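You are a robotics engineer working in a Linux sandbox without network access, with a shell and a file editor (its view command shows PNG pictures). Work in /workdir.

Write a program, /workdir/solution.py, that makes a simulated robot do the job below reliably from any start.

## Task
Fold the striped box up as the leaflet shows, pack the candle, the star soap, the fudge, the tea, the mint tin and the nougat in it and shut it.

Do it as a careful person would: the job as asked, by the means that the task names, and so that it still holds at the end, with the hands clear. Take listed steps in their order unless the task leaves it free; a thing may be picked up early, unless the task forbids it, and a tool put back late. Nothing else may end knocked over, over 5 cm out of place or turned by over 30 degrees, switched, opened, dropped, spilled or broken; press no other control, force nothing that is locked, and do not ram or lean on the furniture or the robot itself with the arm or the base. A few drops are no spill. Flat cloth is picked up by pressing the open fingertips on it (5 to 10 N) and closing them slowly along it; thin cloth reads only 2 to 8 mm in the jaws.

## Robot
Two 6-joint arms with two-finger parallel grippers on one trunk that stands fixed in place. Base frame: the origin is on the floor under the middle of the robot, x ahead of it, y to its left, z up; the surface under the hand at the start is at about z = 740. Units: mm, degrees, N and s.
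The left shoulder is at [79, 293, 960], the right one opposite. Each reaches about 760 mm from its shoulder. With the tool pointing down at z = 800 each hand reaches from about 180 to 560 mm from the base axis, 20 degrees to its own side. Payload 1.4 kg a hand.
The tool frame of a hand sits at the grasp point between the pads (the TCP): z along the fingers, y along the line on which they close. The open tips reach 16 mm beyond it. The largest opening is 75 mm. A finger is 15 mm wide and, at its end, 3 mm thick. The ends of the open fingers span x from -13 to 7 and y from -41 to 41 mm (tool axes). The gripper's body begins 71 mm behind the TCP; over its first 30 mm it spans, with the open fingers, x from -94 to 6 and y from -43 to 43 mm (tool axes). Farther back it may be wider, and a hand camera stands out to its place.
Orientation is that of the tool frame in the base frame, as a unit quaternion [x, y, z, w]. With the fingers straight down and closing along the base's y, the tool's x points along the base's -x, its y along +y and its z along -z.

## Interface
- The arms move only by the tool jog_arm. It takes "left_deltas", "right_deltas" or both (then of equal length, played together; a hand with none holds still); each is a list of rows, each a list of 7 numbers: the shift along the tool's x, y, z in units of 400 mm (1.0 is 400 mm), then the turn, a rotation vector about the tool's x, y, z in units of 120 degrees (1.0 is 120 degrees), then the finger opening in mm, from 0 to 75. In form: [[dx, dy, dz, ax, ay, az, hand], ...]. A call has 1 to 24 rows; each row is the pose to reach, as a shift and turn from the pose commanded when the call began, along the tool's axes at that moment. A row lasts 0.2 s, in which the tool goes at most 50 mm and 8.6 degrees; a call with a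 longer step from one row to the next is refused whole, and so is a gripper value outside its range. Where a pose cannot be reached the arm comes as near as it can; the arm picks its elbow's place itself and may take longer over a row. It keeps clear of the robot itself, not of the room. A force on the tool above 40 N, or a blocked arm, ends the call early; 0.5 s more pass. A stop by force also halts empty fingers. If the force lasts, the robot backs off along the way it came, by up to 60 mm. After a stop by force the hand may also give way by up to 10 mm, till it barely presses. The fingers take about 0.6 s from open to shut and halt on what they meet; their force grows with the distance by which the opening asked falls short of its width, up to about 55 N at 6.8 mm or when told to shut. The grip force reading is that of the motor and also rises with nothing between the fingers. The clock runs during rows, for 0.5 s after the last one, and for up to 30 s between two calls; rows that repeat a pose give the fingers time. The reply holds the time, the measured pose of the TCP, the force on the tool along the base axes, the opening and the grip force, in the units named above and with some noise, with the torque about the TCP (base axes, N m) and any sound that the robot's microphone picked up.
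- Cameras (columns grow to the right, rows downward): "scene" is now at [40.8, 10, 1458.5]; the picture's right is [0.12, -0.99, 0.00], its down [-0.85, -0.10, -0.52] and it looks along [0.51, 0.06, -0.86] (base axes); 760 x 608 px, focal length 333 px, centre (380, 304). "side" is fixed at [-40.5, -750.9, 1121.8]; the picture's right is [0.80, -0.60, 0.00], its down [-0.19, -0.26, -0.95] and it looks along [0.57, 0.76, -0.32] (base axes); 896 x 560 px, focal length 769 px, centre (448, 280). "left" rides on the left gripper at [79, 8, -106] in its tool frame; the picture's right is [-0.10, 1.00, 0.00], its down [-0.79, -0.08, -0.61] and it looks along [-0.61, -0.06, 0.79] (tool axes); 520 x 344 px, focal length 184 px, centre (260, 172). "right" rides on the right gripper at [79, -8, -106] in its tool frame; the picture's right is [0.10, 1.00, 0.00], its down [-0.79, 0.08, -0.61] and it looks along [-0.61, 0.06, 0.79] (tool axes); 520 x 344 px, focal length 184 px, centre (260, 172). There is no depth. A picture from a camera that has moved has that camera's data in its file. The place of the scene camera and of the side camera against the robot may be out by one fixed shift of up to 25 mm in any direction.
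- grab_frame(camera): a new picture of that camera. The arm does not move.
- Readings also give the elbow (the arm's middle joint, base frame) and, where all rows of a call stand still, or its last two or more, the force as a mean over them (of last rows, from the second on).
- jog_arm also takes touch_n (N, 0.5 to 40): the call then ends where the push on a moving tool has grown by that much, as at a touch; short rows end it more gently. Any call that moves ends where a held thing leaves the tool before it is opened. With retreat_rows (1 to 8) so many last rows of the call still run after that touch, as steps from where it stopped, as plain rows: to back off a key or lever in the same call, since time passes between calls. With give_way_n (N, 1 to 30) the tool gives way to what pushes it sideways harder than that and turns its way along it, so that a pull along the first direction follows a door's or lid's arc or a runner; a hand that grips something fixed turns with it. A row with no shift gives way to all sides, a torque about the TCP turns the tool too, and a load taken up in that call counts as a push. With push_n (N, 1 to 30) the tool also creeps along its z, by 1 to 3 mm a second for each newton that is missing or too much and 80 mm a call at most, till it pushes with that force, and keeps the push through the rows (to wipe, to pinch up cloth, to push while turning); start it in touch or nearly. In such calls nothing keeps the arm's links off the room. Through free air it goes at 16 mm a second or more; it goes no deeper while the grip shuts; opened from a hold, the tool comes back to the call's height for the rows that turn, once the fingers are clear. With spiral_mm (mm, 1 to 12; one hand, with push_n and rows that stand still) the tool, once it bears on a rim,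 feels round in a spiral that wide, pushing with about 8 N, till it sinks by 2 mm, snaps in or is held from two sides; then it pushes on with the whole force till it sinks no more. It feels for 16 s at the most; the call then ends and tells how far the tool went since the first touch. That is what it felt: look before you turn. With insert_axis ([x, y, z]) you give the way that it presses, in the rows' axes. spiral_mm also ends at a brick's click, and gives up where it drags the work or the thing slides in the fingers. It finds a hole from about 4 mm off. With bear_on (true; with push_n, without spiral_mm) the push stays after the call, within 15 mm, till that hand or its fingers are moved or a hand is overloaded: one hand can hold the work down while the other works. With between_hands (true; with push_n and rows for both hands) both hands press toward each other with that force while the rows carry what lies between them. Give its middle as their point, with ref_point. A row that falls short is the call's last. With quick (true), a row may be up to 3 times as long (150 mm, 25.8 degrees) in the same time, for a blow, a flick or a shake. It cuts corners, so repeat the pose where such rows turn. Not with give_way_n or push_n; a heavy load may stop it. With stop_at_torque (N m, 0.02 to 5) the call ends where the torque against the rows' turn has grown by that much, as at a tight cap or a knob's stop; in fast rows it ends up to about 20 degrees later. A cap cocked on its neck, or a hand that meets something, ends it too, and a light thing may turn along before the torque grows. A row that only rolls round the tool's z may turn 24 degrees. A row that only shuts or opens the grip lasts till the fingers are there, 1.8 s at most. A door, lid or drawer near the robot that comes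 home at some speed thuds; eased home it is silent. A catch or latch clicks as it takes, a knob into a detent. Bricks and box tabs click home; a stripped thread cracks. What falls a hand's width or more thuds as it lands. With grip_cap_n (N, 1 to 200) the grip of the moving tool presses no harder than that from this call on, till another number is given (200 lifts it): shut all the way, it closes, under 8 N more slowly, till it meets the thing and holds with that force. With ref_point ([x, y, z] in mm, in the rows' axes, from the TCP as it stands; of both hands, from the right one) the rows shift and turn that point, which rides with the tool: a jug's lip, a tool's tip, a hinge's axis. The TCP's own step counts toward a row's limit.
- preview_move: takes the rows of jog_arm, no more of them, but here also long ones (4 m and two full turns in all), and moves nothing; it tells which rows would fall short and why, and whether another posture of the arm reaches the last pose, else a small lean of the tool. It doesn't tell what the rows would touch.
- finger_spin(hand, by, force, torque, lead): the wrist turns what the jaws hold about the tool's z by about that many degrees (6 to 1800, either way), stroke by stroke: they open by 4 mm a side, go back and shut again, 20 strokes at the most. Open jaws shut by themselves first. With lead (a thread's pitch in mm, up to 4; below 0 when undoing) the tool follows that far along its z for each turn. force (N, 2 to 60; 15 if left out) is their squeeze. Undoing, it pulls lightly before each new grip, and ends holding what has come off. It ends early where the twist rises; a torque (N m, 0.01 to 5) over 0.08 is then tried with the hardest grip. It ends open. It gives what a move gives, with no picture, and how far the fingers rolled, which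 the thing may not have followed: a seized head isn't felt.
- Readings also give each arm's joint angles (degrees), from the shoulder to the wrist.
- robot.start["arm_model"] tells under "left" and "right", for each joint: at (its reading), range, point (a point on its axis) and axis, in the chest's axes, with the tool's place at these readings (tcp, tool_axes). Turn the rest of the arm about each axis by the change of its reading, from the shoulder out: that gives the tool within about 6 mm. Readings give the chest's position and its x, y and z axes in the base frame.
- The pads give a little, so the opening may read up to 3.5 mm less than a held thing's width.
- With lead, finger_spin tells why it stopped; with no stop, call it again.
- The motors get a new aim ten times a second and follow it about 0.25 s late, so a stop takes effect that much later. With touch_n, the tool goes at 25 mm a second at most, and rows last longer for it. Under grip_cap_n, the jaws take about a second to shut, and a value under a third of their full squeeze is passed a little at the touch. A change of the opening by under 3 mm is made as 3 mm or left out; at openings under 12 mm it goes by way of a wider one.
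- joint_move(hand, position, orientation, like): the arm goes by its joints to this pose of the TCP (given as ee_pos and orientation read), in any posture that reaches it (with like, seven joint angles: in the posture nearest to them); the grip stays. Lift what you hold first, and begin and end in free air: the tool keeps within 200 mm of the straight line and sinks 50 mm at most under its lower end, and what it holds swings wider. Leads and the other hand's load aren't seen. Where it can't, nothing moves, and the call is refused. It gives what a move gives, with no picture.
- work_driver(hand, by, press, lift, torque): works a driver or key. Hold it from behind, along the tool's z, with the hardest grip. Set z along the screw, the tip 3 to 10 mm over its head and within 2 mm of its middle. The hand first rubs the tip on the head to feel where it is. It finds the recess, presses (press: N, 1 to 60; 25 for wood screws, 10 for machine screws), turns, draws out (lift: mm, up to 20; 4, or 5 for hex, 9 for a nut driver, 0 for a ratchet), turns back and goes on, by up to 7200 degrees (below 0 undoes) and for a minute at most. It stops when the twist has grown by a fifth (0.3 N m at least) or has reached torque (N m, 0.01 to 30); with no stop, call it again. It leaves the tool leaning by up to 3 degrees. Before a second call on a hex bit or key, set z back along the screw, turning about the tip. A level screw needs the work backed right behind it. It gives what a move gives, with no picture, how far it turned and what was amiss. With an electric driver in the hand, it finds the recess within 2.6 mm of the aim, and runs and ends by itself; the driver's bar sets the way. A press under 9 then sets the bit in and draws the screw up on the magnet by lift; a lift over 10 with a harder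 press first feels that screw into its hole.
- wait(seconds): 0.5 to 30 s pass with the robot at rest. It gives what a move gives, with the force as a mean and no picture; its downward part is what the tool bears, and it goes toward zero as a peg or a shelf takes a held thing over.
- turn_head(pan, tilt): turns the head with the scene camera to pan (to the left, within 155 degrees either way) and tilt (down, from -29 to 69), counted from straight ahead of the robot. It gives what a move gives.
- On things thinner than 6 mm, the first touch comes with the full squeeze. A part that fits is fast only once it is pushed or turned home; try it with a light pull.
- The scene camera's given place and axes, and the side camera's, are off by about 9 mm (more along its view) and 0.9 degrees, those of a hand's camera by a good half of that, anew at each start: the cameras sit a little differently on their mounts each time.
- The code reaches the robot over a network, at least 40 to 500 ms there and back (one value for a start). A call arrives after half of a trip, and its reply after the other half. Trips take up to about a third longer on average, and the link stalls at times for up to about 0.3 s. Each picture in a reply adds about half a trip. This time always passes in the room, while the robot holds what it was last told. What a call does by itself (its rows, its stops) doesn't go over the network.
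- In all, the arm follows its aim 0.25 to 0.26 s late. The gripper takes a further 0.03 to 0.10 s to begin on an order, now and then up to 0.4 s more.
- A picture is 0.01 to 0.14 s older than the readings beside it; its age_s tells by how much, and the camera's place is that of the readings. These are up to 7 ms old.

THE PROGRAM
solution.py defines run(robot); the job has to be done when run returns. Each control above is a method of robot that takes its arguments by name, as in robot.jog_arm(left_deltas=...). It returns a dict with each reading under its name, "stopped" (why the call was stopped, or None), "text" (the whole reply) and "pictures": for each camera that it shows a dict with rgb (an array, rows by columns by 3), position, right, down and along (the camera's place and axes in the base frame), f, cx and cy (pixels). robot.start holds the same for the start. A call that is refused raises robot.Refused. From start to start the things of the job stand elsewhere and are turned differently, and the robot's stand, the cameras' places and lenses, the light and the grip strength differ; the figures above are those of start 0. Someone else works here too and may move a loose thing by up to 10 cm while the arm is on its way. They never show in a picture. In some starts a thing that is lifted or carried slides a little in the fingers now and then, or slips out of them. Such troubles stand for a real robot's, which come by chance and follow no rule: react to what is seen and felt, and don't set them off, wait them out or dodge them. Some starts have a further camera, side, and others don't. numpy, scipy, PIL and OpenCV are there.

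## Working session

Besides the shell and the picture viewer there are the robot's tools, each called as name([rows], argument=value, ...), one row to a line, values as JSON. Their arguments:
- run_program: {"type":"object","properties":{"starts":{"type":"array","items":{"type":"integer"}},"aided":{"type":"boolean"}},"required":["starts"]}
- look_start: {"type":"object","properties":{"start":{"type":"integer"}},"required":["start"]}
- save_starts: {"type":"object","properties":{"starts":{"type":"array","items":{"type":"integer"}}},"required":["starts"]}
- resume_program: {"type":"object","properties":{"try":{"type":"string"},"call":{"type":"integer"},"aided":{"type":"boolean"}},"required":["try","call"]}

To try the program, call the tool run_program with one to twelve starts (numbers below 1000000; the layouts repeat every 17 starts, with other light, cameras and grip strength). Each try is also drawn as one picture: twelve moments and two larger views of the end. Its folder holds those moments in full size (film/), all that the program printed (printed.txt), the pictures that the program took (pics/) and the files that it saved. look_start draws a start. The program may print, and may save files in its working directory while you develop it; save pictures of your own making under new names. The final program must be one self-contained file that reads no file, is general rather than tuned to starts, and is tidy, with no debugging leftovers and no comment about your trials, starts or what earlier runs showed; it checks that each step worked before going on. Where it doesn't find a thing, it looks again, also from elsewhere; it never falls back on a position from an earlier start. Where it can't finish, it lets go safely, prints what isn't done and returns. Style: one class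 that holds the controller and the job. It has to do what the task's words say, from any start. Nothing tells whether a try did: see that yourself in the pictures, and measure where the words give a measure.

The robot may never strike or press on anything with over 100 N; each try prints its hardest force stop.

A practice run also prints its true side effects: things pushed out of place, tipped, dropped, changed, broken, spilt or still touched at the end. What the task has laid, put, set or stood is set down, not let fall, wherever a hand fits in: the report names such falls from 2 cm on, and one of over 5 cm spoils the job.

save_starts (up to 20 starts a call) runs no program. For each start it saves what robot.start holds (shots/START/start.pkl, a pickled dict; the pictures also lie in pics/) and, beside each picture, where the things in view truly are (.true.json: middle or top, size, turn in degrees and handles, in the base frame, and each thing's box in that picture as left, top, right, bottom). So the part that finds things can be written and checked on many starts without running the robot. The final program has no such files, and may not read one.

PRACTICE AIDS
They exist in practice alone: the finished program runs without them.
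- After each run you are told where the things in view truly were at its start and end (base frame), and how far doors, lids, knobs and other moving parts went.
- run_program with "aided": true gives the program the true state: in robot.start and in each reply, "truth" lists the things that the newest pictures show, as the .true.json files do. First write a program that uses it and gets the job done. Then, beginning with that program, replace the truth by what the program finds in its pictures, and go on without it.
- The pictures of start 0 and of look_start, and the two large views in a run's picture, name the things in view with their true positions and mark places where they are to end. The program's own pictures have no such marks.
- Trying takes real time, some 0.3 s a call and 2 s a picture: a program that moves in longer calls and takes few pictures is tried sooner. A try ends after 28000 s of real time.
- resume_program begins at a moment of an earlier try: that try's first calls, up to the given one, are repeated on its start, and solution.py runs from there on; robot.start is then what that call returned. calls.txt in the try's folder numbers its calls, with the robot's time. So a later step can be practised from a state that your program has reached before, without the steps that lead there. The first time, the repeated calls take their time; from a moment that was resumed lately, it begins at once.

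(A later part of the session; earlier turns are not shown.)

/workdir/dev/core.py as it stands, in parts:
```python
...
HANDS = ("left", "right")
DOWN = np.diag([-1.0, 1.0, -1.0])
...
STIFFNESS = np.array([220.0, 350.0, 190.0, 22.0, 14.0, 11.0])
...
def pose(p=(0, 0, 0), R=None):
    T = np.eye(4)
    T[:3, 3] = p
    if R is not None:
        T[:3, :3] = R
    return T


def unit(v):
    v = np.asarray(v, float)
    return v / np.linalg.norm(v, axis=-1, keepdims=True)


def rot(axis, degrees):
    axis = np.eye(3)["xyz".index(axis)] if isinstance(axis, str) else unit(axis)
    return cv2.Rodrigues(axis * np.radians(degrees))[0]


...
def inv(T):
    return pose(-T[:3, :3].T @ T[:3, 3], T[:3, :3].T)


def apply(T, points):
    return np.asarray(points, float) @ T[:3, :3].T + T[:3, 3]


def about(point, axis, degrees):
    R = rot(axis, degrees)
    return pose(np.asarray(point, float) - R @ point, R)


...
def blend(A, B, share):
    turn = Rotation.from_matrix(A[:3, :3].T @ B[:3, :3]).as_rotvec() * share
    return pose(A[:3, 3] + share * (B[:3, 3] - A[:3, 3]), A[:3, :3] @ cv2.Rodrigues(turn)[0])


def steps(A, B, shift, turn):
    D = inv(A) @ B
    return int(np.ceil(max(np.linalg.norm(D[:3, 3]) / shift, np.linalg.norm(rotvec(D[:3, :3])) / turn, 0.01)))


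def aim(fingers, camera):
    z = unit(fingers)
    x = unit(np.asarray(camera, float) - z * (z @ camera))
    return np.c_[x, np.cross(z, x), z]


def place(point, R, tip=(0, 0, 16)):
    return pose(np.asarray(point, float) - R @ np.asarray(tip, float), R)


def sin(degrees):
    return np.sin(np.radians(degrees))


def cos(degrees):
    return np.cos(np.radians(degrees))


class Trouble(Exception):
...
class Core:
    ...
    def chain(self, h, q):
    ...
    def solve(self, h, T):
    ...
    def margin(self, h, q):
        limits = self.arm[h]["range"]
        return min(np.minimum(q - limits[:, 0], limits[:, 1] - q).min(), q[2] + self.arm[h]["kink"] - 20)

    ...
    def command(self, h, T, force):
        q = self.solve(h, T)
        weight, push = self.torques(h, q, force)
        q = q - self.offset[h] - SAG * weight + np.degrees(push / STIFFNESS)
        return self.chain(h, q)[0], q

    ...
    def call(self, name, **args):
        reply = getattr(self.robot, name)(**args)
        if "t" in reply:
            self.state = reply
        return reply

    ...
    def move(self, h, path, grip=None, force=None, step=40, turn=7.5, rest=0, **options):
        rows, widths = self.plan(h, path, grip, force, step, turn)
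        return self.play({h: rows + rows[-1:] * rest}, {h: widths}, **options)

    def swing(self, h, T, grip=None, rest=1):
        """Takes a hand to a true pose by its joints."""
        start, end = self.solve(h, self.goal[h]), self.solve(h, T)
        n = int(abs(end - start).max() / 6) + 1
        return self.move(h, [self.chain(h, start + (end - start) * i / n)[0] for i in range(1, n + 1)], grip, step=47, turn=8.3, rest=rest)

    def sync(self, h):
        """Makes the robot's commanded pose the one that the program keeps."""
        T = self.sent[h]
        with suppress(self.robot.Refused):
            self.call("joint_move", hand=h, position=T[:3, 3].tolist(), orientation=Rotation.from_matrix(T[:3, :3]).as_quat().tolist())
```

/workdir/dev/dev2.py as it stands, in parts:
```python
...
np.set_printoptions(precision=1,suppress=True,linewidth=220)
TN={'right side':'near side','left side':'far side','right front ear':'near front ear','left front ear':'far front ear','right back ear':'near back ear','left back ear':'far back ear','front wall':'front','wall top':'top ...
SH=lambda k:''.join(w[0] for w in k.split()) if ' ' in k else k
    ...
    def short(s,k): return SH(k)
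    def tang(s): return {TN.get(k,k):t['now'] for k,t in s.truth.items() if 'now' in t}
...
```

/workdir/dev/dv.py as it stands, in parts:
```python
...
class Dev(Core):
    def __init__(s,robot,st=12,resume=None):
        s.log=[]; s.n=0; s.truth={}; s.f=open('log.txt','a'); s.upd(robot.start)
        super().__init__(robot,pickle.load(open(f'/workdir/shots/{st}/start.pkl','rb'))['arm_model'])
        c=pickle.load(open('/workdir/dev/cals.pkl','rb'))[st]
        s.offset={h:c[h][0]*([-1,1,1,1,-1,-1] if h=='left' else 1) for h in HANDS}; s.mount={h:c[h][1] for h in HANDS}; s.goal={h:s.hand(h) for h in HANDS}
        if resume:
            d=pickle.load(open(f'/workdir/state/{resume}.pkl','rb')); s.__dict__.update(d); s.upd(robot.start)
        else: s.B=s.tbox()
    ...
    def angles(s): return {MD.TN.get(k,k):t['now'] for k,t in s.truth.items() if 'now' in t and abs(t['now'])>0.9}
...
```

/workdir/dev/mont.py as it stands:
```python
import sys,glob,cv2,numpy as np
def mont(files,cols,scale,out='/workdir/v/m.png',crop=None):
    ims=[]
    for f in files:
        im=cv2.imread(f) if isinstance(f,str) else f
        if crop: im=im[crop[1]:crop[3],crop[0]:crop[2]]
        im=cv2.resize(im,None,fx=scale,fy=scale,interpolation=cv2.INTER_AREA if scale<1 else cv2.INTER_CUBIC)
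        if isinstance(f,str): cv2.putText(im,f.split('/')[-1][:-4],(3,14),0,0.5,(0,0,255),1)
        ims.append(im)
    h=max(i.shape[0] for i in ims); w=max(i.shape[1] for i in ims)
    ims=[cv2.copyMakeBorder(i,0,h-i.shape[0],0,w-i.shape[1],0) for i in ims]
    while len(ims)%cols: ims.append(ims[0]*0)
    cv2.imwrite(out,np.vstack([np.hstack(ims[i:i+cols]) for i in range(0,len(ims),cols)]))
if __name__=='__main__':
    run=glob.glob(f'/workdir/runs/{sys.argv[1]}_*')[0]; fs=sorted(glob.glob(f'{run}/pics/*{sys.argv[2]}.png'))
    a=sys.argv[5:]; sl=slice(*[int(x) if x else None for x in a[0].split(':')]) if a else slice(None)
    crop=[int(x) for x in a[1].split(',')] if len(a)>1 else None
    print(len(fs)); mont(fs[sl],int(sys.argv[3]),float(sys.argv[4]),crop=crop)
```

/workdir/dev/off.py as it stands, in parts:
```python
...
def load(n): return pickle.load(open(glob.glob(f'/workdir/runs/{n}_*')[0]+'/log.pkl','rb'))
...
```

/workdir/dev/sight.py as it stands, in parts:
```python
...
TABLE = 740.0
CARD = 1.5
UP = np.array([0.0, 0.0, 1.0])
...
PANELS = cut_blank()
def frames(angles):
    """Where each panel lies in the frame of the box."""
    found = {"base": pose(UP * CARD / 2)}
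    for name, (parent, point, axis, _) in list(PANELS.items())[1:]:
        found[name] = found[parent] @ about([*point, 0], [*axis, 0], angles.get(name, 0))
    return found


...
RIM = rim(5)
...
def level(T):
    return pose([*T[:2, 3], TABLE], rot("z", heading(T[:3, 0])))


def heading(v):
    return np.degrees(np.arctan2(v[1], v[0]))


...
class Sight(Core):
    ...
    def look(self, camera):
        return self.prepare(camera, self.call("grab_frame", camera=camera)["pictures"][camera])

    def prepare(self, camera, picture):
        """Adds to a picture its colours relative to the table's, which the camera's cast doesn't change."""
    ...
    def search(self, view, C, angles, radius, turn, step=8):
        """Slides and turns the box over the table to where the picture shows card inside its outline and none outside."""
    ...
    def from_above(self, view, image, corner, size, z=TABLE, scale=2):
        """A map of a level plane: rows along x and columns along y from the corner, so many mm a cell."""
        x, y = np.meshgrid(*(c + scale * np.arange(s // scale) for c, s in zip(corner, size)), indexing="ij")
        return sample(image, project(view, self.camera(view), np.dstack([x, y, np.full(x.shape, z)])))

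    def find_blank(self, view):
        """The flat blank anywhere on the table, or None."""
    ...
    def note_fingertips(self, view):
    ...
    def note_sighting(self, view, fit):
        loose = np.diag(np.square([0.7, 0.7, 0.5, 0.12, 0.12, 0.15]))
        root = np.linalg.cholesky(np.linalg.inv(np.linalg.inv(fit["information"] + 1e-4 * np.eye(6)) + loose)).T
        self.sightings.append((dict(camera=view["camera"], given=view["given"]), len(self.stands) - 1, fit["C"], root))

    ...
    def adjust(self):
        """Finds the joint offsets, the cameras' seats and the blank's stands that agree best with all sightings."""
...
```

View /workdir/v/m.png

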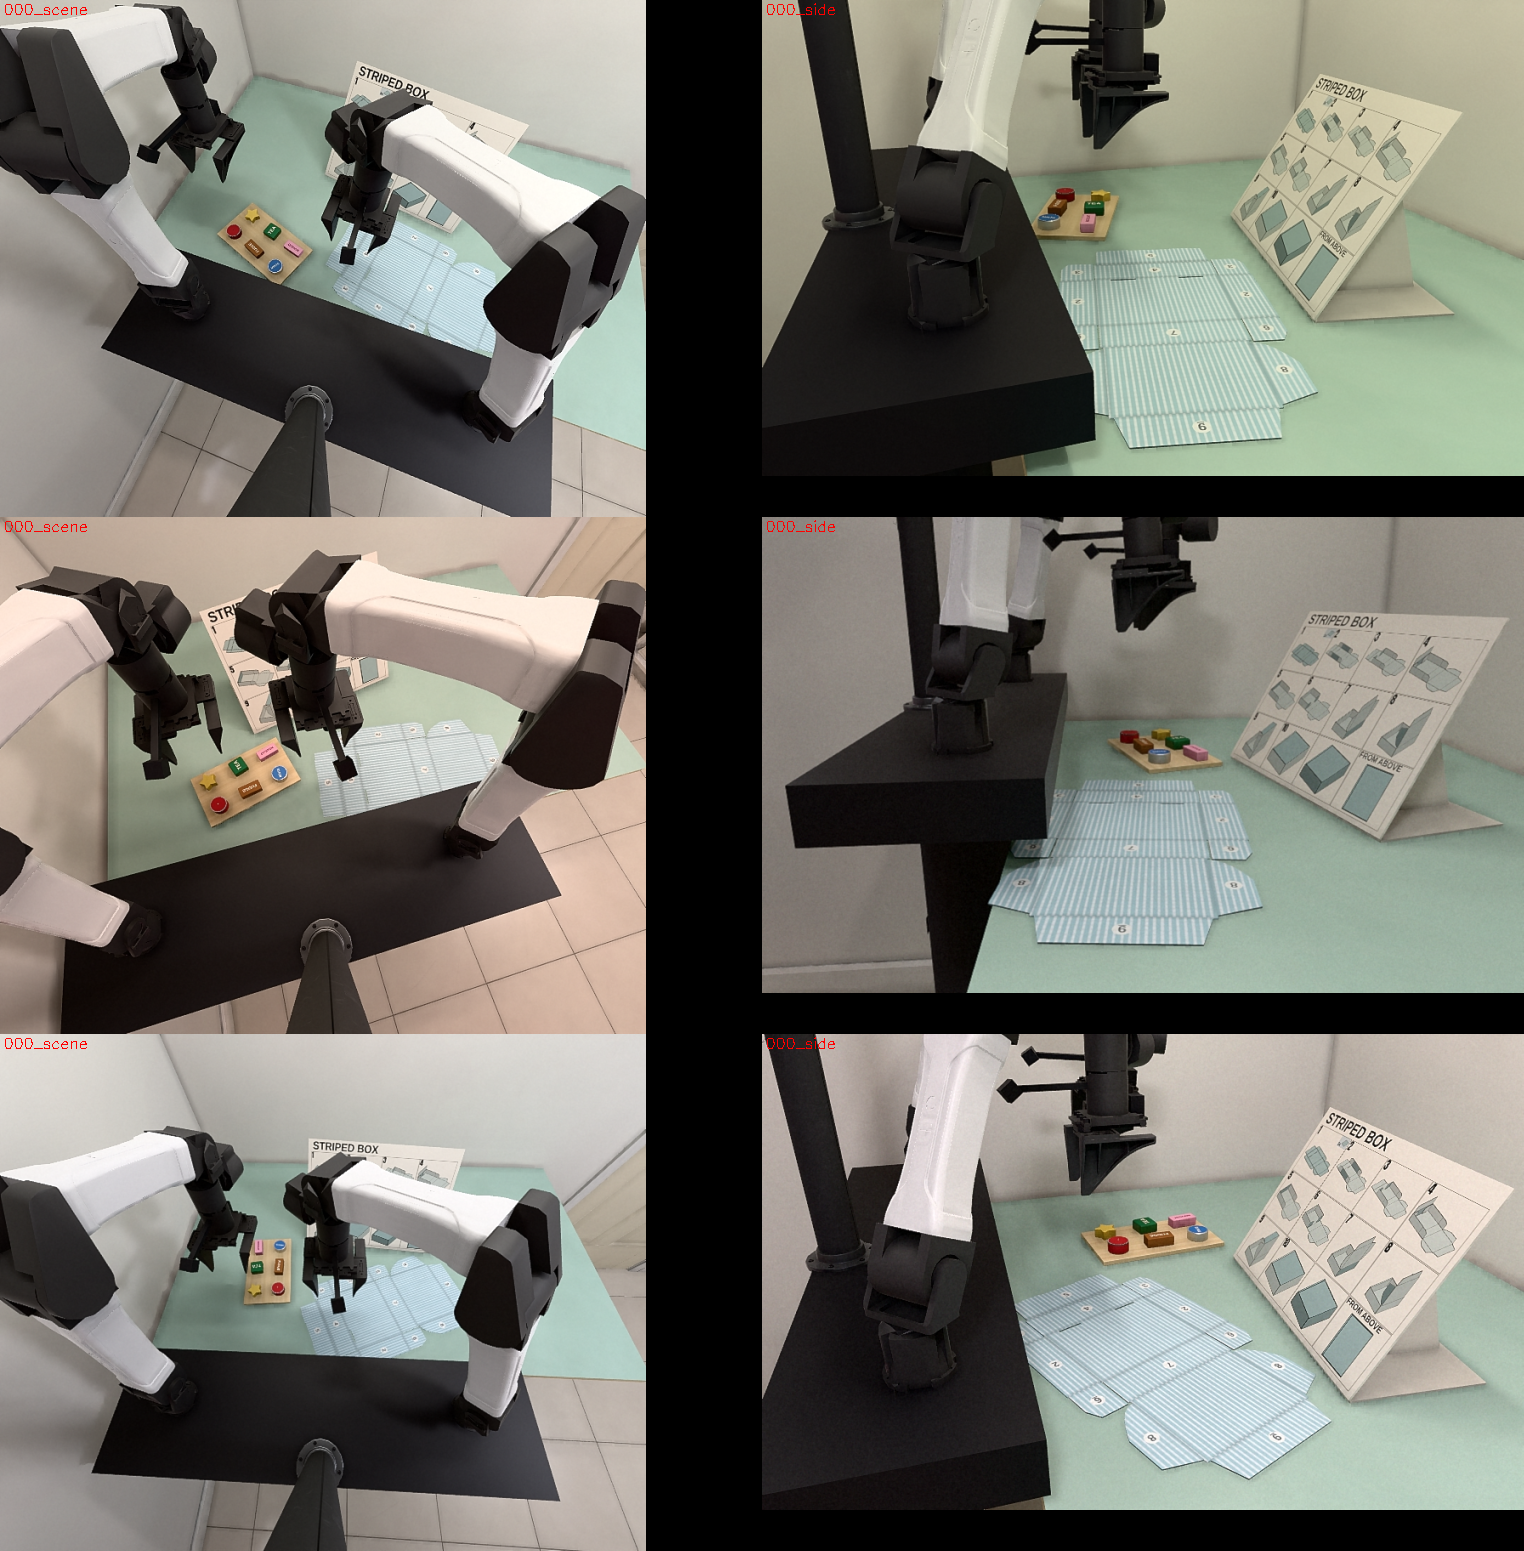

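```bash
cd /workdir; cp dev/setup.py dev/setup_old.txt; cp dev/fold.py dev/fold_old.txt; cat > dev/setup.py <<'EOF_PY'
from sight import *

MAP_CORNER, MAP_SIZE, MAP_CELL = np.array([0, -800]), (900, 1500), 3
PARKED = {"left": (280, 280, 980), "right": (250, -520, 980)}
MIDDLE = np.array([0.0, 60.0, 0.0])
U, V = np.array([1.0, 0, 0]), np.array([0, 1.0, 0])
SIGN = {"near": 1, "far": -1, "front": -1, "back": 1}
# Points of a hand, and how far each must keep from the robot's base plate.
HAND = np.array([(x, y, z, 37) for x in (-94, 6) for y in (-43, 43) for z in (-60, -100)] + [(90, 0, -120, 29), (-44, 0, -166, 45), (0, 0, 16, 29)], float)


def towards(degrees):
    return np.array([cos(degrees), sin(degrees), 0])


def wrap(degrees):
    return (degrees + 180) % 360 - 180


def stance(camera, lean=0, way=0):
    """Fingers down with the camera at a heading, then leaned so that the fingers point towards another heading."""
    return rot(towards(way - 90), lean) @ aim(-UP, towards(camera))


def stand(middle, yaw):
    return pose([*middle[:2], TABLE], rot("z", yaw)) @ pose(-MIDDLE)


def course(*stops):
    """Stands of the box, close together, from the first stop through the others."""
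    found = [stops[0]]
    for start, stop in zip(stops, stops[1:]):
        start, stop = start @ pose(MIDDLE), stop @ pose(MIDDLE)
        count = steps(start, stop, 14, 5)
        found += [blend(start, stop, (i + 1) / count) @ pose(-MIDDLE) for i in range(count)]
    return found


def disc(radius):
    return cv2.getStructuringElement(cv2.MORPH_ELLIPSE, (2 * radius + 1,) * 2)


class Setup(Sight):
    # Free moves

    def reachable(self, h, T, margin=3):
        C, q = self.command(h, T, np.zeros(3))
        if self.margin(h, q) < margin:
            return False
        plate = np.linalg.norm(np.maximum(apply(C, HAND[:, :3])[:, ::2] - (150, 865), 0), axis=1)
        parts = apply(T, HAND[:, :3])
        return (plate > HAND[:, 3]).all() and self.room(parts - np.outer(0.5 * (parts[:, 2] - TABLE), U), self.clear) > 12

    def rise(self, h, height, **options):
        lift = TABLE + height - apply(self.goal[h], [0, 0, 16])[2]
        if lift > 1:
            self.move(h, pose(UP * lift) @ self.goal[h], **options)

    def park(self, h):
        if np.linalg.norm(self.goal[h][:3, 3] - PARKED[h]) > 60:
            self.rise(h, 110)
            self.swing(h, pose(PARKED[h], DOWN), rest=0)

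    def go(self, h, path, **options):
        """A move in the frame of the box."""
        return self.move(h, [self.box @ T for T in ([path] if isinstance(path, np.ndarray) else path)], **options)

    def here(self, h):
        return inv(self.box) @ self.goal[h]

    def tip(self, h):
        return apply(self.hand(h), [0, 0, 16])

    def approach(self, h, T, height=85, grip=None):
        """Brings a hand high over a pose that is given in the frame of the box."""
        self.rise(h, height)
        self.swing(h, self.box @ pose(UP * (height - apply(T, [0, 0, 16])[2])) @ T, grip=grip)

    def press(self, h, T, force, **options):
        """Sets the fingertips down with a force, correcting the height by how far the hand really sinks."""
        self.move(h, T, step=15)
        for _ in range(4):
            self.move(h, T, force=-UP * force, rest=1, **options)
            gap = self.tip(h)[2] - apply(T, [0, 0, 16])[2] + 0.15 * force
            if abs(gap) < 1.2:
                break
            T = pose(UP * gap) @ T
        return T

    def hold_down(self, h, T, force, height=85):
        self.approach(h, T, height, grip=0)
        return self.press(h, self.box @ T, force)

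    def let_up(self, h, height=85):
        self.move(h, [self.hand(h), pose(UP * 8) @ self.hand(h)], force=[self.load[h] * UP, 0 * UP])
        self.rise(h, height)

    def withdraw(self, h, height=85):
        """After a stop: draws the hand back along its fingers while it opens, and takes it up."""
        self.move(h, self.goal[h] @ pose([0, 0, -30]), grip=[min(self.grip[h] + 20, 75)], step=6, grip_cap_n=200)
        self.rise(h, height)

    def grasp(self, name, spot, fingers, camera, angles=(), tilt=0):
        """The pose that pinches a panel with the fingertips at a spot; spot and directions are those of the flat blank."""
        T = frames({**self.angles, **dict(angles)})[name]
        return T @ place([*spot, 0], rot("z", tilt) @ aim(fingers, camera), (-3.5, 0, 16))

    def pinch(self, h, T, height=85, opening=40, force=25):
        """Brings the open fingers down along themselves over a panel, and shuts them on it."""
        before = T @ pose([0, 0, -30])
        self.approach(h, before, height, grip=opening)
        self.go(h, [before, T], step=15, rest=1)
        self.go(h, T, grip=0, rest=4, grip_cap_n=force)
        self.rep("pinched", h)
        if not 0.4 < self.state[h + "_width"] < 9:
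            raise Trouble(f"the {h} hand didn't get the card")

    def release(self, h, height=85, opening=20):
        self.move(h, self.goal[h], grip=opening, rest=2, grip_cap_n=200)
        self.move(h, self.goal[h] @ pose([0, 0, -30]), step=15)
        self.rise(h, height, rest=1)

    # Finding the box

    def survey(self):
        """With both arms out of the way, finds the flat blank and charts the table."""
        for h in HANDS:
            self.park(h)
        for pan, tilt in (-10, 60), (-25, 55), (10, 55):
            if abs(np.subtract(self.state["head pan, tilt"], (pan, tilt))).max() > 2:
                self.call("turn_head", pan=pan, tilt=tilt)
            view = self.look("scene")
            fit = self.find_blank(view)
            if fit:
                self.box = level(self.camera(view) @ inv(fit["C"]))
                self.stands.append(self.box)
                self.note_sighting(view, fit)
                self.chart(view)
                return view
        raise Trouble("the flat box wasn't found")

    def locate(self, h, free=None, loose=12):
        """Updates the box's place, and the free angles, from a picture."""
        view = self.look(h)
        C = inv(self.box) @ self.camera(view)
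        pivot = apply(inv(self.box), self.tip(h)) * [1, 1, 0] if h in HANDS else np.zeros(3)
        spread = (loose, loose, 1, 0.3, 0.3, loose / 4)
        asked, free = free or {}, {name: 3 for name, angle in self.angles.items() if abs(angle) > 4} | (free or {})
        fits = [self.fit(view, C, self.angles, spread, free, pivot, (22, 14, 9, 6, 4, 3, 3))]
        if fits[0]["share"] < 0.85:
            fits.append(self.fit(view, self.search(view, C, self.angles, 40, 9), self.angles, spread, free, pivot))
        fit = max(fits, key=lambda fit: fit["share"])
        moved = C @ inv(fit["C"])
        self.say("  see", h, f"{fit['share']:.2f}", fit["count"], apply(moved, pivot) - pivot, f"{heading(moved[:3, 0]):.1f}",
                 *(f"{self.short(k)} {self.angles[k]:.0f}>{fit['angles'][k]:.0f}~{fit['sigma'][k]:.0f}({self.tang().get(k, 999):.0f})" for k in asked))
        if fit["share"] < 0.6 or fit["count"] < 25:
            return None
        self.box = level(self.box @ moved)
        self.angles = fit["angles"]
        return fit

    def calibrate(self, posts):
        """Looks at the flat blank from several hand poses; the arms' readings are some degrees off until then."""
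        for h, (x, y, z, *turn) in posts:
            T = place([x, y, TABLE + z], stance(*turn))
            if not self.reachable(h, T):
                continue
            self.park(HANDS[h == "left"])
            self.swing(h, T, grip=75, rest=2)
            view = self.look(h)
            known = sum(seen["camera"] == h for seen, *_ in self.sightings)
            C = self.search(view, inv(self.box) @ self.camera(view), {}, 48 if known else 96, 6 if known else 12)
            fit = self.fit(view, C, {}, (30, 30, 20, 5, 5, 5), reaches=(20, 14, 9, 6, 4, 3, 3))
            if fit["share"] > 0.8 and fit["count"] > 50:
                self.note_fingertips(view)
                self.note_sighting(view, fit)
                self.adjust()
            else:
                self.say("cal skipped", h, fit["share"], fit["count"])

    # Room on the table

    def chart(self, view):
        """Maps the table's front edge, the distance from all that stands on it (free) and from all but the board (clear)."""
        chroma, lit = (self.from_above(view, view[key], MAP_CORNER, MAP_SIZE, scale=MAP_CELL) for key in ("chroma", "lit"))
        table = ((np.linalg.norm(chroma, axis=2) < 0.06) & (lit > 0.5)).astype(np.uint8)
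        table = cv2.morphologyEx(table, cv2.MORPH_OPEN, disc(1))
        card, board = np.zeros_like(table), np.zeros_like(table)
        for *_, outline in PANELS.values():
            cv2.fillPoly(card, [self.cells(apply(self.box, np.c_[outline, np.zeros(len(outline))]))[:, ::-1]], 1)
        span = slice(*self.cells([(0, -500), (0, 150)])[:, 1])
        self.edge = MAP_CORNER[0] + MAP_CELL * np.percentile(table[:, span].argmax(0), 35)
        taken = ((table == 0) & (cv2.dilate(card, disc(4)) == 0) & (lit > 0.5)).astype(np.uint8)
        wood = (chroma[..., 0] - chroma[..., 1] > 0.2) & (lit > 0.5)
        for mask in taken, wood:
            mask[:self.cells([(self.edge + 12, 0)])[0, 0]] = 0
        self.board = self.find_board(wood)
        cv2.fillPoly(board, [self.cells(self.board)[:, ::-1]], 1)
        taken = cv2.morphologyEx(cv2.morphologyEx(taken, cv2.MORPH_OPEN, disc(2)), cv2.MORPH_CLOSE, disc(4)) & (1 - cv2.dilate(board, disc(9)))
        self.free, self.clear = (cv2.distanceTransform(1 - mask, cv2.DIST_L2, 3) * MAP_CELL for mask in (taken | board, taken))

    @staticmethod
    def find_board(wood):
        """The corners of the board that the treats lie on."""
        wood = cv2.morphologyEx(cv2.morphologyEx(wood.astype(np.uint8), cv2.MORPH_OPEN, disc(1)), cv2.MORPH_CLOSE, disc(3))
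        boxes = [cv2.minAreaRect(outline) for outline in cv2.findContours(wood, cv2.RETR_EXTERNAL, cv2.CHAIN_APPROX_SIMPLE)[0]]
        if not boxes:
            raise Trouble("the board wasn't found")
        best = min(boxes, key=lambda box: np.linalg.norm(np.sort(box[1]) * MAP_CELL - (145, 245)))
        return MAP_CORNER + MAP_CELL * cv2.boxPoints(best)[:, ::-1]

    @staticmethod
    def cells(points):
        return np.round((np.asarray(points)[..., :2] - MAP_CORNER) / MAP_CELL).astype(np.int32)

    def room(self, points, chart=None):
        """How far the nearest of the points is from what stands on the table."""
        chart = self.free if chart is None else chart
        cells = np.clip(self.cells(points), 0, np.array(chart.shape) - 1)
        return chart[cells[..., 0], cells[..., 1]].min(-1)

    def footprint(self):
        placed = frames(self.angles)
        return np.array([apply(placed[name], point) for name, point in zip(RIM[0][::3], RIM[1][::3])])

    def berths(self, yaws, wish, pads):
        """Stands at the last of the yaws, the best first: near the wish, with room at all yaws and the pads on the table."""
        spots = np.stack(np.meshgrid(np.arange(280, 540, 8), np.arange(-400, -40, 8), [0]), -1).reshape(-1, 3)
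        points = np.r_[self.footprint(), pads] - MIDDLE
        room = np.min([self.room(spots[:, None] + points @ rot("z", yaw).T) for yaw in yaws], 0)
        over = self.edge + 10 - spots[:, 0] - ((pads - MIDDLE) @ rot("z", yaws[-1]).T)[:, 0].min()
        cost = np.linalg.norm(spots[:, :2] - wish[:2], axis=1) + 30 * np.maximum(18 - room, 0) + 30 * np.maximum(over, 0)
        return [stand(spots[i], yaws[-1]) for i in np.argsort(cost) if room[i] > 3 and over[i] < 8]

    # Moving the box

    def way(self, h, paths, box):
        """The first of these ways, given in the frame of the box, that the hand can go from above; or None."""
        for path in paths:
            lifted = [pose(UP * max(85 - apply(T, [0, 0, 16])[2], 15)) @ T for T in (path[0], path[-1])]
            if all(self.reachable(h, box @ T) for T in lifted + path[::-3] + path[:1]):
                return path
        return None

    def bring(self, needs, pads=(), wish=None):
        """Sees to it that the box stands where the hands can go their ways, and returns one way for each need.

        A need is a hand with ways to choose from; pads are points of the box that have to be over the table."""
        pads = np.array([(u, v, 0) for u in (-65, 65) for v in (-60, 60)] + [*pads], float)
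        fits = lambda box: all(self.way(h, paths, box) is not None for h, paths in needs)
        handles = [end for end in ("near", "far") if self.angles[end + " side"] > 60]
        for _ in range(7):
            middle, yaw, points = apply(self.box, MIDDLE), heading(self.box[:3, 0]), apply(self.box, np.r_[pads, self.footprint()])
            straight = abs(wrap(yaw - 180)) < 6 or not handles
            if straight and points[:len(pads), 0].min() > self.edge and self.room(points) > 8 and fits(self.box):
                if wish is None or np.linalg.norm(middle[:2] - wish) < 30:
                    return [self.way(h, paths, self.box) for h, paths in needs]
            berths = self.berths([180 if handles else yaw], middle if wish is None else wish, pads)
            shifts = lambda slack: [pose(slack * np.array(way)) for way in ((1, -1, 0), (-1, 0, 0), (0, 1, 0))]
            goal = next((box for slack in (14, 5) for box in berths[:500] if all(fits(shift @ box) for shift in shifts(slack))), None)
            self.say("bring", middle, yaw, goal is not None and apply(goal, MIDDLE), self.edge, self.room(points))
            if goal is None:
                raise Trouble("there is no place for the box where the hands can work on it")
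            wish = None
            if handles:
                self.carry(handles, goal, pads[:4])
            else:
                self.slide(goal)
        raise Trouble("the box couldn't be brought to its place")

    def slide(self, goal):
        """Slides the flat blank with a fingertip."""
        stands = course(self.box, goal)
        reach = heading(self.box[:3, 3] - self.arm["right"]["base"]) - heading(self.box[:3, 0])
        tries = (place([*spot, CARD], stance(reach + camera, lean, reach)) for lean in (0, 15, 28, 40)
                 for spot in ((0, 50), (50, 50), (-50, 50), (0, 150), (0, -40)) for camera in (180, 90, 270))
        T = next((T for T in tries if (self.box @ T)[0, 3] > self.edge + 30 and all(self.way("right", [[T]], box) for box in (self.box, goal))), None)
        if T is None:
            raise Trouble("the flat box is out of reach")
        self.park("left")
        T = inv(self.box) @ self.hold_down("right", T, 9, 60)
        pull = 2.7 * unit(goal[:3, 3] - self.box[:3, 3] + 1e-9) - 9 * UP
        self.move("right", [box @ T for box in stands[1:]], force=[pull] * len(stands[1:]), rest=2)
        self.let_up("right", 60)
        self.survey()

    def carry(self, handles, goal, pads):
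        """Pinches an upright side and takes the box as far towards the goal as that one hold allows."""
        stands, footprint = course(self.box, goal), self.footprint()
        rooms = [self.room(apply(box, footprint)) for box in stands]
        if min(rooms) < min(rooms[0], 6):
            yaws = np.linspace(0, wrap(180 - heading(self.box[:3, 0])), 9) + heading(self.box[:3, 0])
            for pivot in self.berths(yaws, apply(self.box, MIDDLE), pads / 3)[:1]:
                stands = course(self.box, stand(apply(pivot, MIDDLE), yaws[0]), pivot, goal)
        holds = [self.grasp(end + " side", (SIGN[end] * 126, 0), -SIGN[end] * U, camera * V, {end + " side": side})
                 for side in (90, 105, 75) for end in handles for camera in (1, -1)]
        good = lambda T: next((i for i, box in enumerate(stands) if self.way("right", [[T]], box) is None), len(stands))
        T = max(holds, key=good)
        stands = stands[:good(T)]
        if len(stands) < 2:
            raise Trouble("the box can't be taken by its side")
        self.park("left")
        self.pinch("right", T, opening=50)
        self.move("right", [box @ T for box in stands[1:]], rest=2)
        self.box = stands[-1]
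        self.release("right", 100)
        self.locate("right", loose=10)
EOF_PY
cat > dev/fold.py <<'EOF_PY'
from setup import *


def rest_angle(folded):
    """A crease keeps about this much of the angle that it was folded to."""
    return 0.65 * max(folded - 13, 0)


def over_fold(wanted):
    return wanted / 0.65 + 13


class Fold(Setup):
    def follow(self, h, path, grips=None, pushes=None, limit=12):
        """Goes along poses in the box's frame, pushing harder wherever the soft arm has been held back."""
        extra = np.zeros(3)
        for i, T in enumerate(path):
            push = self.box[:3, :3] @ pushes[i] if pushes else 0
            self.go(h, T, grip=grips and grips[i:i + 1], force=push + extra, step=7)
            _, points, axes = self.chain(h, self.solve(h, self.goal[h]))
            goal = apply(self.goal[h], [0, 0, 16])
            levers = np.cross(axes, goal - points)
            give = levers.T @ (levers / STIFFNESS[:, None]) / 1000
            extra = extra + 0.6 * np.linalg.solve(give + 0.5 * np.eye(3), goal - self.tip(h))
            extra *= min(1, limit / np.linalg.norm(extra))
            self.rep(f"follow {i} {self.box[:3, :3].T @ self.load[h]}", h)

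    def stroke(self, h, crease, out, length, R, start, most=None, roll=42):
        """One fingertip stands on the card while the other finger takes a panel's edge up.

        A low panel is pried up by rolling the hand; a steeper one is then pushed over, to the angle given."""
        axis = np.cross(out, UP)
        inset = min(67 - length * cos(start), 60)
        foot = crease - out * inset + UP * CARD
        hand = lambda lean, width: about(foot, axis, lean) @ place(foot + out * width / 2, R)
        span = lambda lean, angle: inset * cos(lean) + length * cos(angle - lean) if angle - lean < 90 else inset * sin(angle) / sin(angle - lean)
        stuck = lambda lean: lean + np.degrees(np.arcsin(min(sin(start) + inset / length * sin(lean), max(sin(70), sin(start)))))
        width, flat = span(0, start), start < 6
        down = about(foot + out * width / 2, axis, -2 * flat) @ hand(0, width) @ pose([0, 0, 0.7 * flat])
        ready = down if flat else hand(0, 73)
        self.go(h, pose(UP * (length * sin(start) + 12)) @ ready, grip=75, grip_cap_n=200)
        lift = inv(self.box) @ self.press(h, self.box @ ready, 17) @ inv(ready)
        if flat:
            self.go(h, lift @ down, force=-UP * 7, grip=width, rest=3, grip_cap_n=20)
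        self.go(h, lift @ down, force=-UP * 24, grip=width - (8 if start < 40 else 2), rest=4 if start < 40 else 1, grip_cap_n=5 if start < 40 else 8)
        turns = [(lean, stuck(lean)) for lean in np.arange(3, (18 if most else roll) + 1, 3)]
        bite = [8 * (start < 40)] * len(turns)
        if most:
            upright = turns[-1][0], max(turns[-1][1], 92)
            turns += [*np.linspace(turns[-1], upright, 6)[1:], *np.linspace(upright, (roll, most), 9)[1:]]
            bite += [0] * 13
        widths = [span(*step) for step in turns]
        path = [lift @ hand(lean, w) for (lean, _), w in zip(turns, widths)]
        count = len(turns) - 8 * bool(most)
        self.go(h, path[:count], force=[-UP * (24 if start < 40 else 18)] * count, grip=list(np.subtract(widths, bite)[:count]))
        if most:
            self.go(h, path[count:], force=[-UP * 16] * 8, grip=widths[count:], rest=10 if start > 55 else 1, grip_cap_n=20)
        self.rep(f"stroke {start:.0f} {most}", h)
        self.go(h, path[-2::-2] + [lift @ hand(0, 73)], force=-UP * 8, grip=[min(w + 8, 75) for w in widths[-2::-2]] + [75], grip_cap_n=200)
        self.go(h, [lift @ pose(UP * 3) @ hand(0, 73), pose(UP * 75) @ hand(0, 73)], force=[0 * UP] * 2, rest=1)

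    @staticmethod
    def stroke_ways(crease, out, cameras):
        """The outermost poses of the strokes on a panel, for each way of turning the hand."""
        return [[about(crease - out * inset, np.cross(out, UP), roll) @ place(crease + out * (reach - inset), aim(-UP, camera))
                 for inset, reach, roll in ((15, 36, 0), (15, 25, 42), (60, 10, 42), (60, 10, 42), (60, 36, 0))] for camera in cameras]

    def pry(self, name, crease, out, length, cameras, wanted, target):
        """Strokes a panel up from the table till it stays at the wanted angle; target gives each stroke's end."""
        most = None
        for _ in range(14):
            before = self.box
            way, = self.bring([("right", self.stroke_ways(crease, out, cameras))], [crease + out * (length * cos(self.angles[name]) + 8)])
            if most is None and np.linalg.norm(self.here("right")[:2, 3] - way[0][:2, 3]) > 30 or before is not self.box:
                self.approach("right", way[0], 80, grip=75)
                self.locate("right", {name: 4})
            start = self.angles[name]
            if start > wanted:
                return
            most, roll = target(start, most)
            try:
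                self.stroke("right", crease, out, length, way[0][:3, :3], start, most, roll)
            except Trouble:
                self.withdraw("right")
                self.approach("right", way[0], 80, grip=75)
            self.angles[name] = max(rest_angle(most - 10), start) if most else start + 12
            if most and most > 145:
                self.angles.update({ear: -10 for ear in PANELS if PANELS[ear][0] == name})
            self.locate("right", {name: 15})
            if self.angles[name] > wanted:
                return
        raise Trouble(f"the {name} didn't come up")

    def raise_side(self, end):
        target = lambda start, last: (None if start < 30 else 130 if start < 55 else 152 if start < 72 else min(max(last or 0, 157) + 5, 172), 42)
        self.pry(end + " side", U * SIGN[end] * 91, U * SIGN[end], 52, (V, -V), 87.5, target)

    def turn_ear(self, name, path, most):
        """Pinches an ear from above, turns it round its crease and lets it set."""
        rest = rest_angle(most)
        self.pinch("right", path[0], 75)
        self.go("right", path[1:], rest=16)
        self.rep("twisted")
        self.go("right", path[-2:-min(int(19 * (most - rest) / (most - self.angles[name])), 19) - 2:-1])
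        self.angles[name] = rest
        self.release("right", 90)

    def ear_ways(self, end, row, most):
        name, s = f"{end} {row} ear", SIGN[end]
        spot = s * (126 if row == "front" else 129), SIGN[row] * 106
        return [[self.grasp(name, spot, -s * U, -s * SIGN[row] * V, {name: turn, end + " side": side}) for turn in np.linspace(self.angles[name] + lead, most, 20)]
                for side in (89, 99, 80) for lead in (0, 10, 20)]

    def holder_ways(self, end, row):
        """How the left hand can hold the box while the right one folds this ear."""
        if row == "back":
            return [[self.grasp("front", (-50 * SIGN[end], -98), V, U, dict(front=front), tilt)] for front in (90, 75) for tilt in (0, 12, 24)]
        if end == "near":
            return [self.inner_wall_path(-66, [0], tilt) for tilt in (0, 12)]
        return [[self.grasp("near side", (126, -25), -U, -V, {"near side": 88}, tilt)] for tilt in (15, 25, 32)]

    def fold_ear(self, end, row, wanted, least):
        name, most = f"{end} {row} ear", over_fold(wanted)
        for _ in range(3):
            if self.angles[name] > least:
                return
            hold, path = self.bring([("left", self.holder_ways(end, row)), ("right", self.ear_ways(end, row, most))])
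            self.approach("right", place([-SIGN[end] * -60, 90, 0], stance(0)), 95)
            self.pinch("left", hold[0], force=14)
            self.turn_ear(name, path, most)
            self.locate("right", {name: 15, end + " side": 8}, 4)
            self.release("left")
            most += max(wanted - self.angles[name], 0)
        raise Trouble(f"the {name} didn't fold")

    def bend_inner_wall(self):
        """Takes the inner wall off the table, so that it can be pinched."""
        self.park("left")
        self.pry("inner", np.array([40, -126.4, 0]), -V, 50.4, (U,), 40, lambda start, _: (None, 42) if start < 27 else (105, 24))

    def inner_wall_path(self, u, fronts, tilt):
        """Poses that hold the inner wall, leaning outward, while the front wall stands at these angles."""
        return [self.grasp("inner", (u, -160), V, U, dict(front=front, top=0, inner=55 - 0.45 * front), tilt) for front in fronts]

    @staticmethod
    def roll_course():
        """For the left hand, as it pushes the front wall up to the ears, takes the inner wall over them and straddles both:
        where its inner fingertip goes, how the hand leans, how far it is open and how it pushes."""
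        polar = lambda radius, angle: radius * np.array([cos(angle), sin(angle)])
        stages = [(34, 50, 22, 0), (44, 55, 22, 0), (54, 60, 22, 20), (65, 63, 20, 40), (74, 65, 16, 46), (80, 68, 12, 46), (80, 80, 8, 46),
                  (80, 92, 4, 46), (80, 104, 0, 42), (80, 116, 0, 36), (81, 128, 0, 31), (83, 140, 0, 25), (86, 152, 0, 19), (89, 164, 0, 14)]
        return [((74, 52), 22, 0, 0 * UP)] + [
            (polar(55, front) + polar(27, front + bend), lean, width,
             np.array([0, sin(front + bend) * (bend < 100), cos(front + bend)]) * np.interp(front + bend, (90, 160), (0, 3.5)))
            for front, bend, lean, width in stages]

    def roll_ways(self):
        return [[place([u, -69.5 - out, up], rot("y", tilt) @ stance(0, lean, 90), (0, -width / 2 - 1.5, 16)) for (out, up), lean, width, _ in self.roll_course()]
                for tilt, u in ((0, 0), (12, 0), (20, 10), (24, 20))]

    def lift_front_wall(self):
        hold, lift, roll = self.bring([("right", [[place([u, 15, CARD], stance(0, 32, 270))] for u in (40, 0)]),
                                       ("left", [self.inner_wall_path(0, np.linspace(0, 68, 13), tilt) for tilt in (0, 12, 22)]), ("left", self.roll_ways())])
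        self.hold_down("right", hold[0], 22)
        self.pinch("left", lift[0], force=14)
        self.go("left", lift[1:], step=8, rest=10)
        self.rep("lifted", "left")
        self.go("left", lift[-2:6:-1], step=8)
        self.release("left", 110)
        self.rep("released", "left")
        return roll

    def roll_inner_wall(self, path):
        *_, widths, pushes = zip(*self.roll_course())
        self.approach("left", path[0], 110, grip=0)
        self.go("left", path[0], step=20)
        self.follow("left", path[1:], list(widths[1:]), pushes[1:])
        self.look("left")

    def prepare_work(self):
        for h in HANDS:
            self.sync(h)
        view = self.survey()
        self.calibrate([("right", post) for post in ((330, -380, 170, 270), (300, -260, 150, 180), (340, -140, 130, 100))]
                       + [("left", post) for post in ((320, 60, 170, 90, 10, 270), (300, 0, 140, 170, 20, 300), (400, -40, 130, 60, 25, 315))])
        self.chart(view)
        first = min(("near", "far"), key=lambda end: -SIGN[end] * (self.box[:3, 0] @ unit([1, 0.5, 0])))
        out = U * SIGN[first]
        self.bring([("right", self.stroke_ways(out * 91, out, (V, -V)))], [out * 151], (385, -255))
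        self.calibrate([("left", post) for post in ((330, -110, 80, 40, 38, 305), (420, -60, 80, 215, 38, 315), (400, 90, 170, 100), (330, -90, 90, 125, 18, 305))]
                       + [("right", post) for post in ((380, -120, 80, 180, 30, 90), (280, -150, 70, 95, 25, 180), (420, -220, 70, 270, 35, 0),
                                                       (360, -380, 80, 180, 25, 270), (290, -300, 70, 270, 20, 180), (430, -260, 60, 100))])
        return first
EOF_PY
python3 - <<'EOF_PY'
import sys,pickle; sys.path.insert(0,'/workdir/dev')
from fold import *
from mont import mont
ims=[]
class R: pass
for s in range(17):
    r=R(); r.start=pickle.load(open(f'/workdir/shots/{s}/start.pkl','rb'))
    if s==0: print([k for k in r.start])
    b=Fold(r); view=b.prepare('scene',r.start['pictures']['scene']); fit=b.find_blank(view)
    if not fit: print(s,'none'); continue
    b.box=level(b.camera(view)@inv(fit['C'])); b.chart(view)
    im=b.from_above(view,view['rgb'],MAP_CORNER,MAP_SIZE,scale=MAP_CELL)[...,::-1].clip(0,255).astype(np.uint8).copy()
    im[b.clear==0]=im[b.clear==0]//2+np.array([0,0,100],np.uint8); im[(b.free==0)&(b.clear>0)]//=2
    im[int(b.edge/3)]=255
    print(s,b.edge,b.board.mean(0).round(),np.linalg.norm(np.diff(b.board,axis=0),axis=1)[:2].round())
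    ims.append(cv2.putText(im[::-1,::-1].copy(),str(s),(5,20),0,0.7,(255,255,255),2))
mont(ims,4,0.8)
EOF_PY
```

```text
['stopped', 'text', 't', 'left_ee_pos', 'left_orientation', 'left_wrist_force', 'left_torque', 'left_width', 'left_grasp_force', 'left_joint angles', 'left_elbow', 'right_ee_pos', 'right_orientation', 'right_wrist_force', 'right_torque', 'right_width', 'right_grasp_force', 'right_joint angles', 'right_elbow', 'chest position', 'chest axes', 'head pan, tilt', 'pictures', 'arm_model']
0 279.0 [491.  93.] [250. 149.]
1 180.0 [454. 193.] [149. 250.]
2 336.0 [490. 161.] [149. 247.]
3 291.0 [438. 125.] [253. 146.]
4 189.0 [312. 199.] [148. 252.]
5 300.0 [571. 124.] [232. 143.]
6 198.0 [462. 113.] [246. 148.]
7 261.0 [419.  70.] [249. 147.]
8 330.0 [453. 138.] [253. 153.]
9 207.0 [405. 125.] [145. 246.]
10 207.0 [363. 225.] [248. 150.]
11 none
12 231.0 [495. 175.] [246. 148.]
13 186.0 [286. 294.] [150. 258.]
14 204.0 [387. 179.] [250. 150.]
15 189.0 [345.  97.] [250. 149.]
16 none
```

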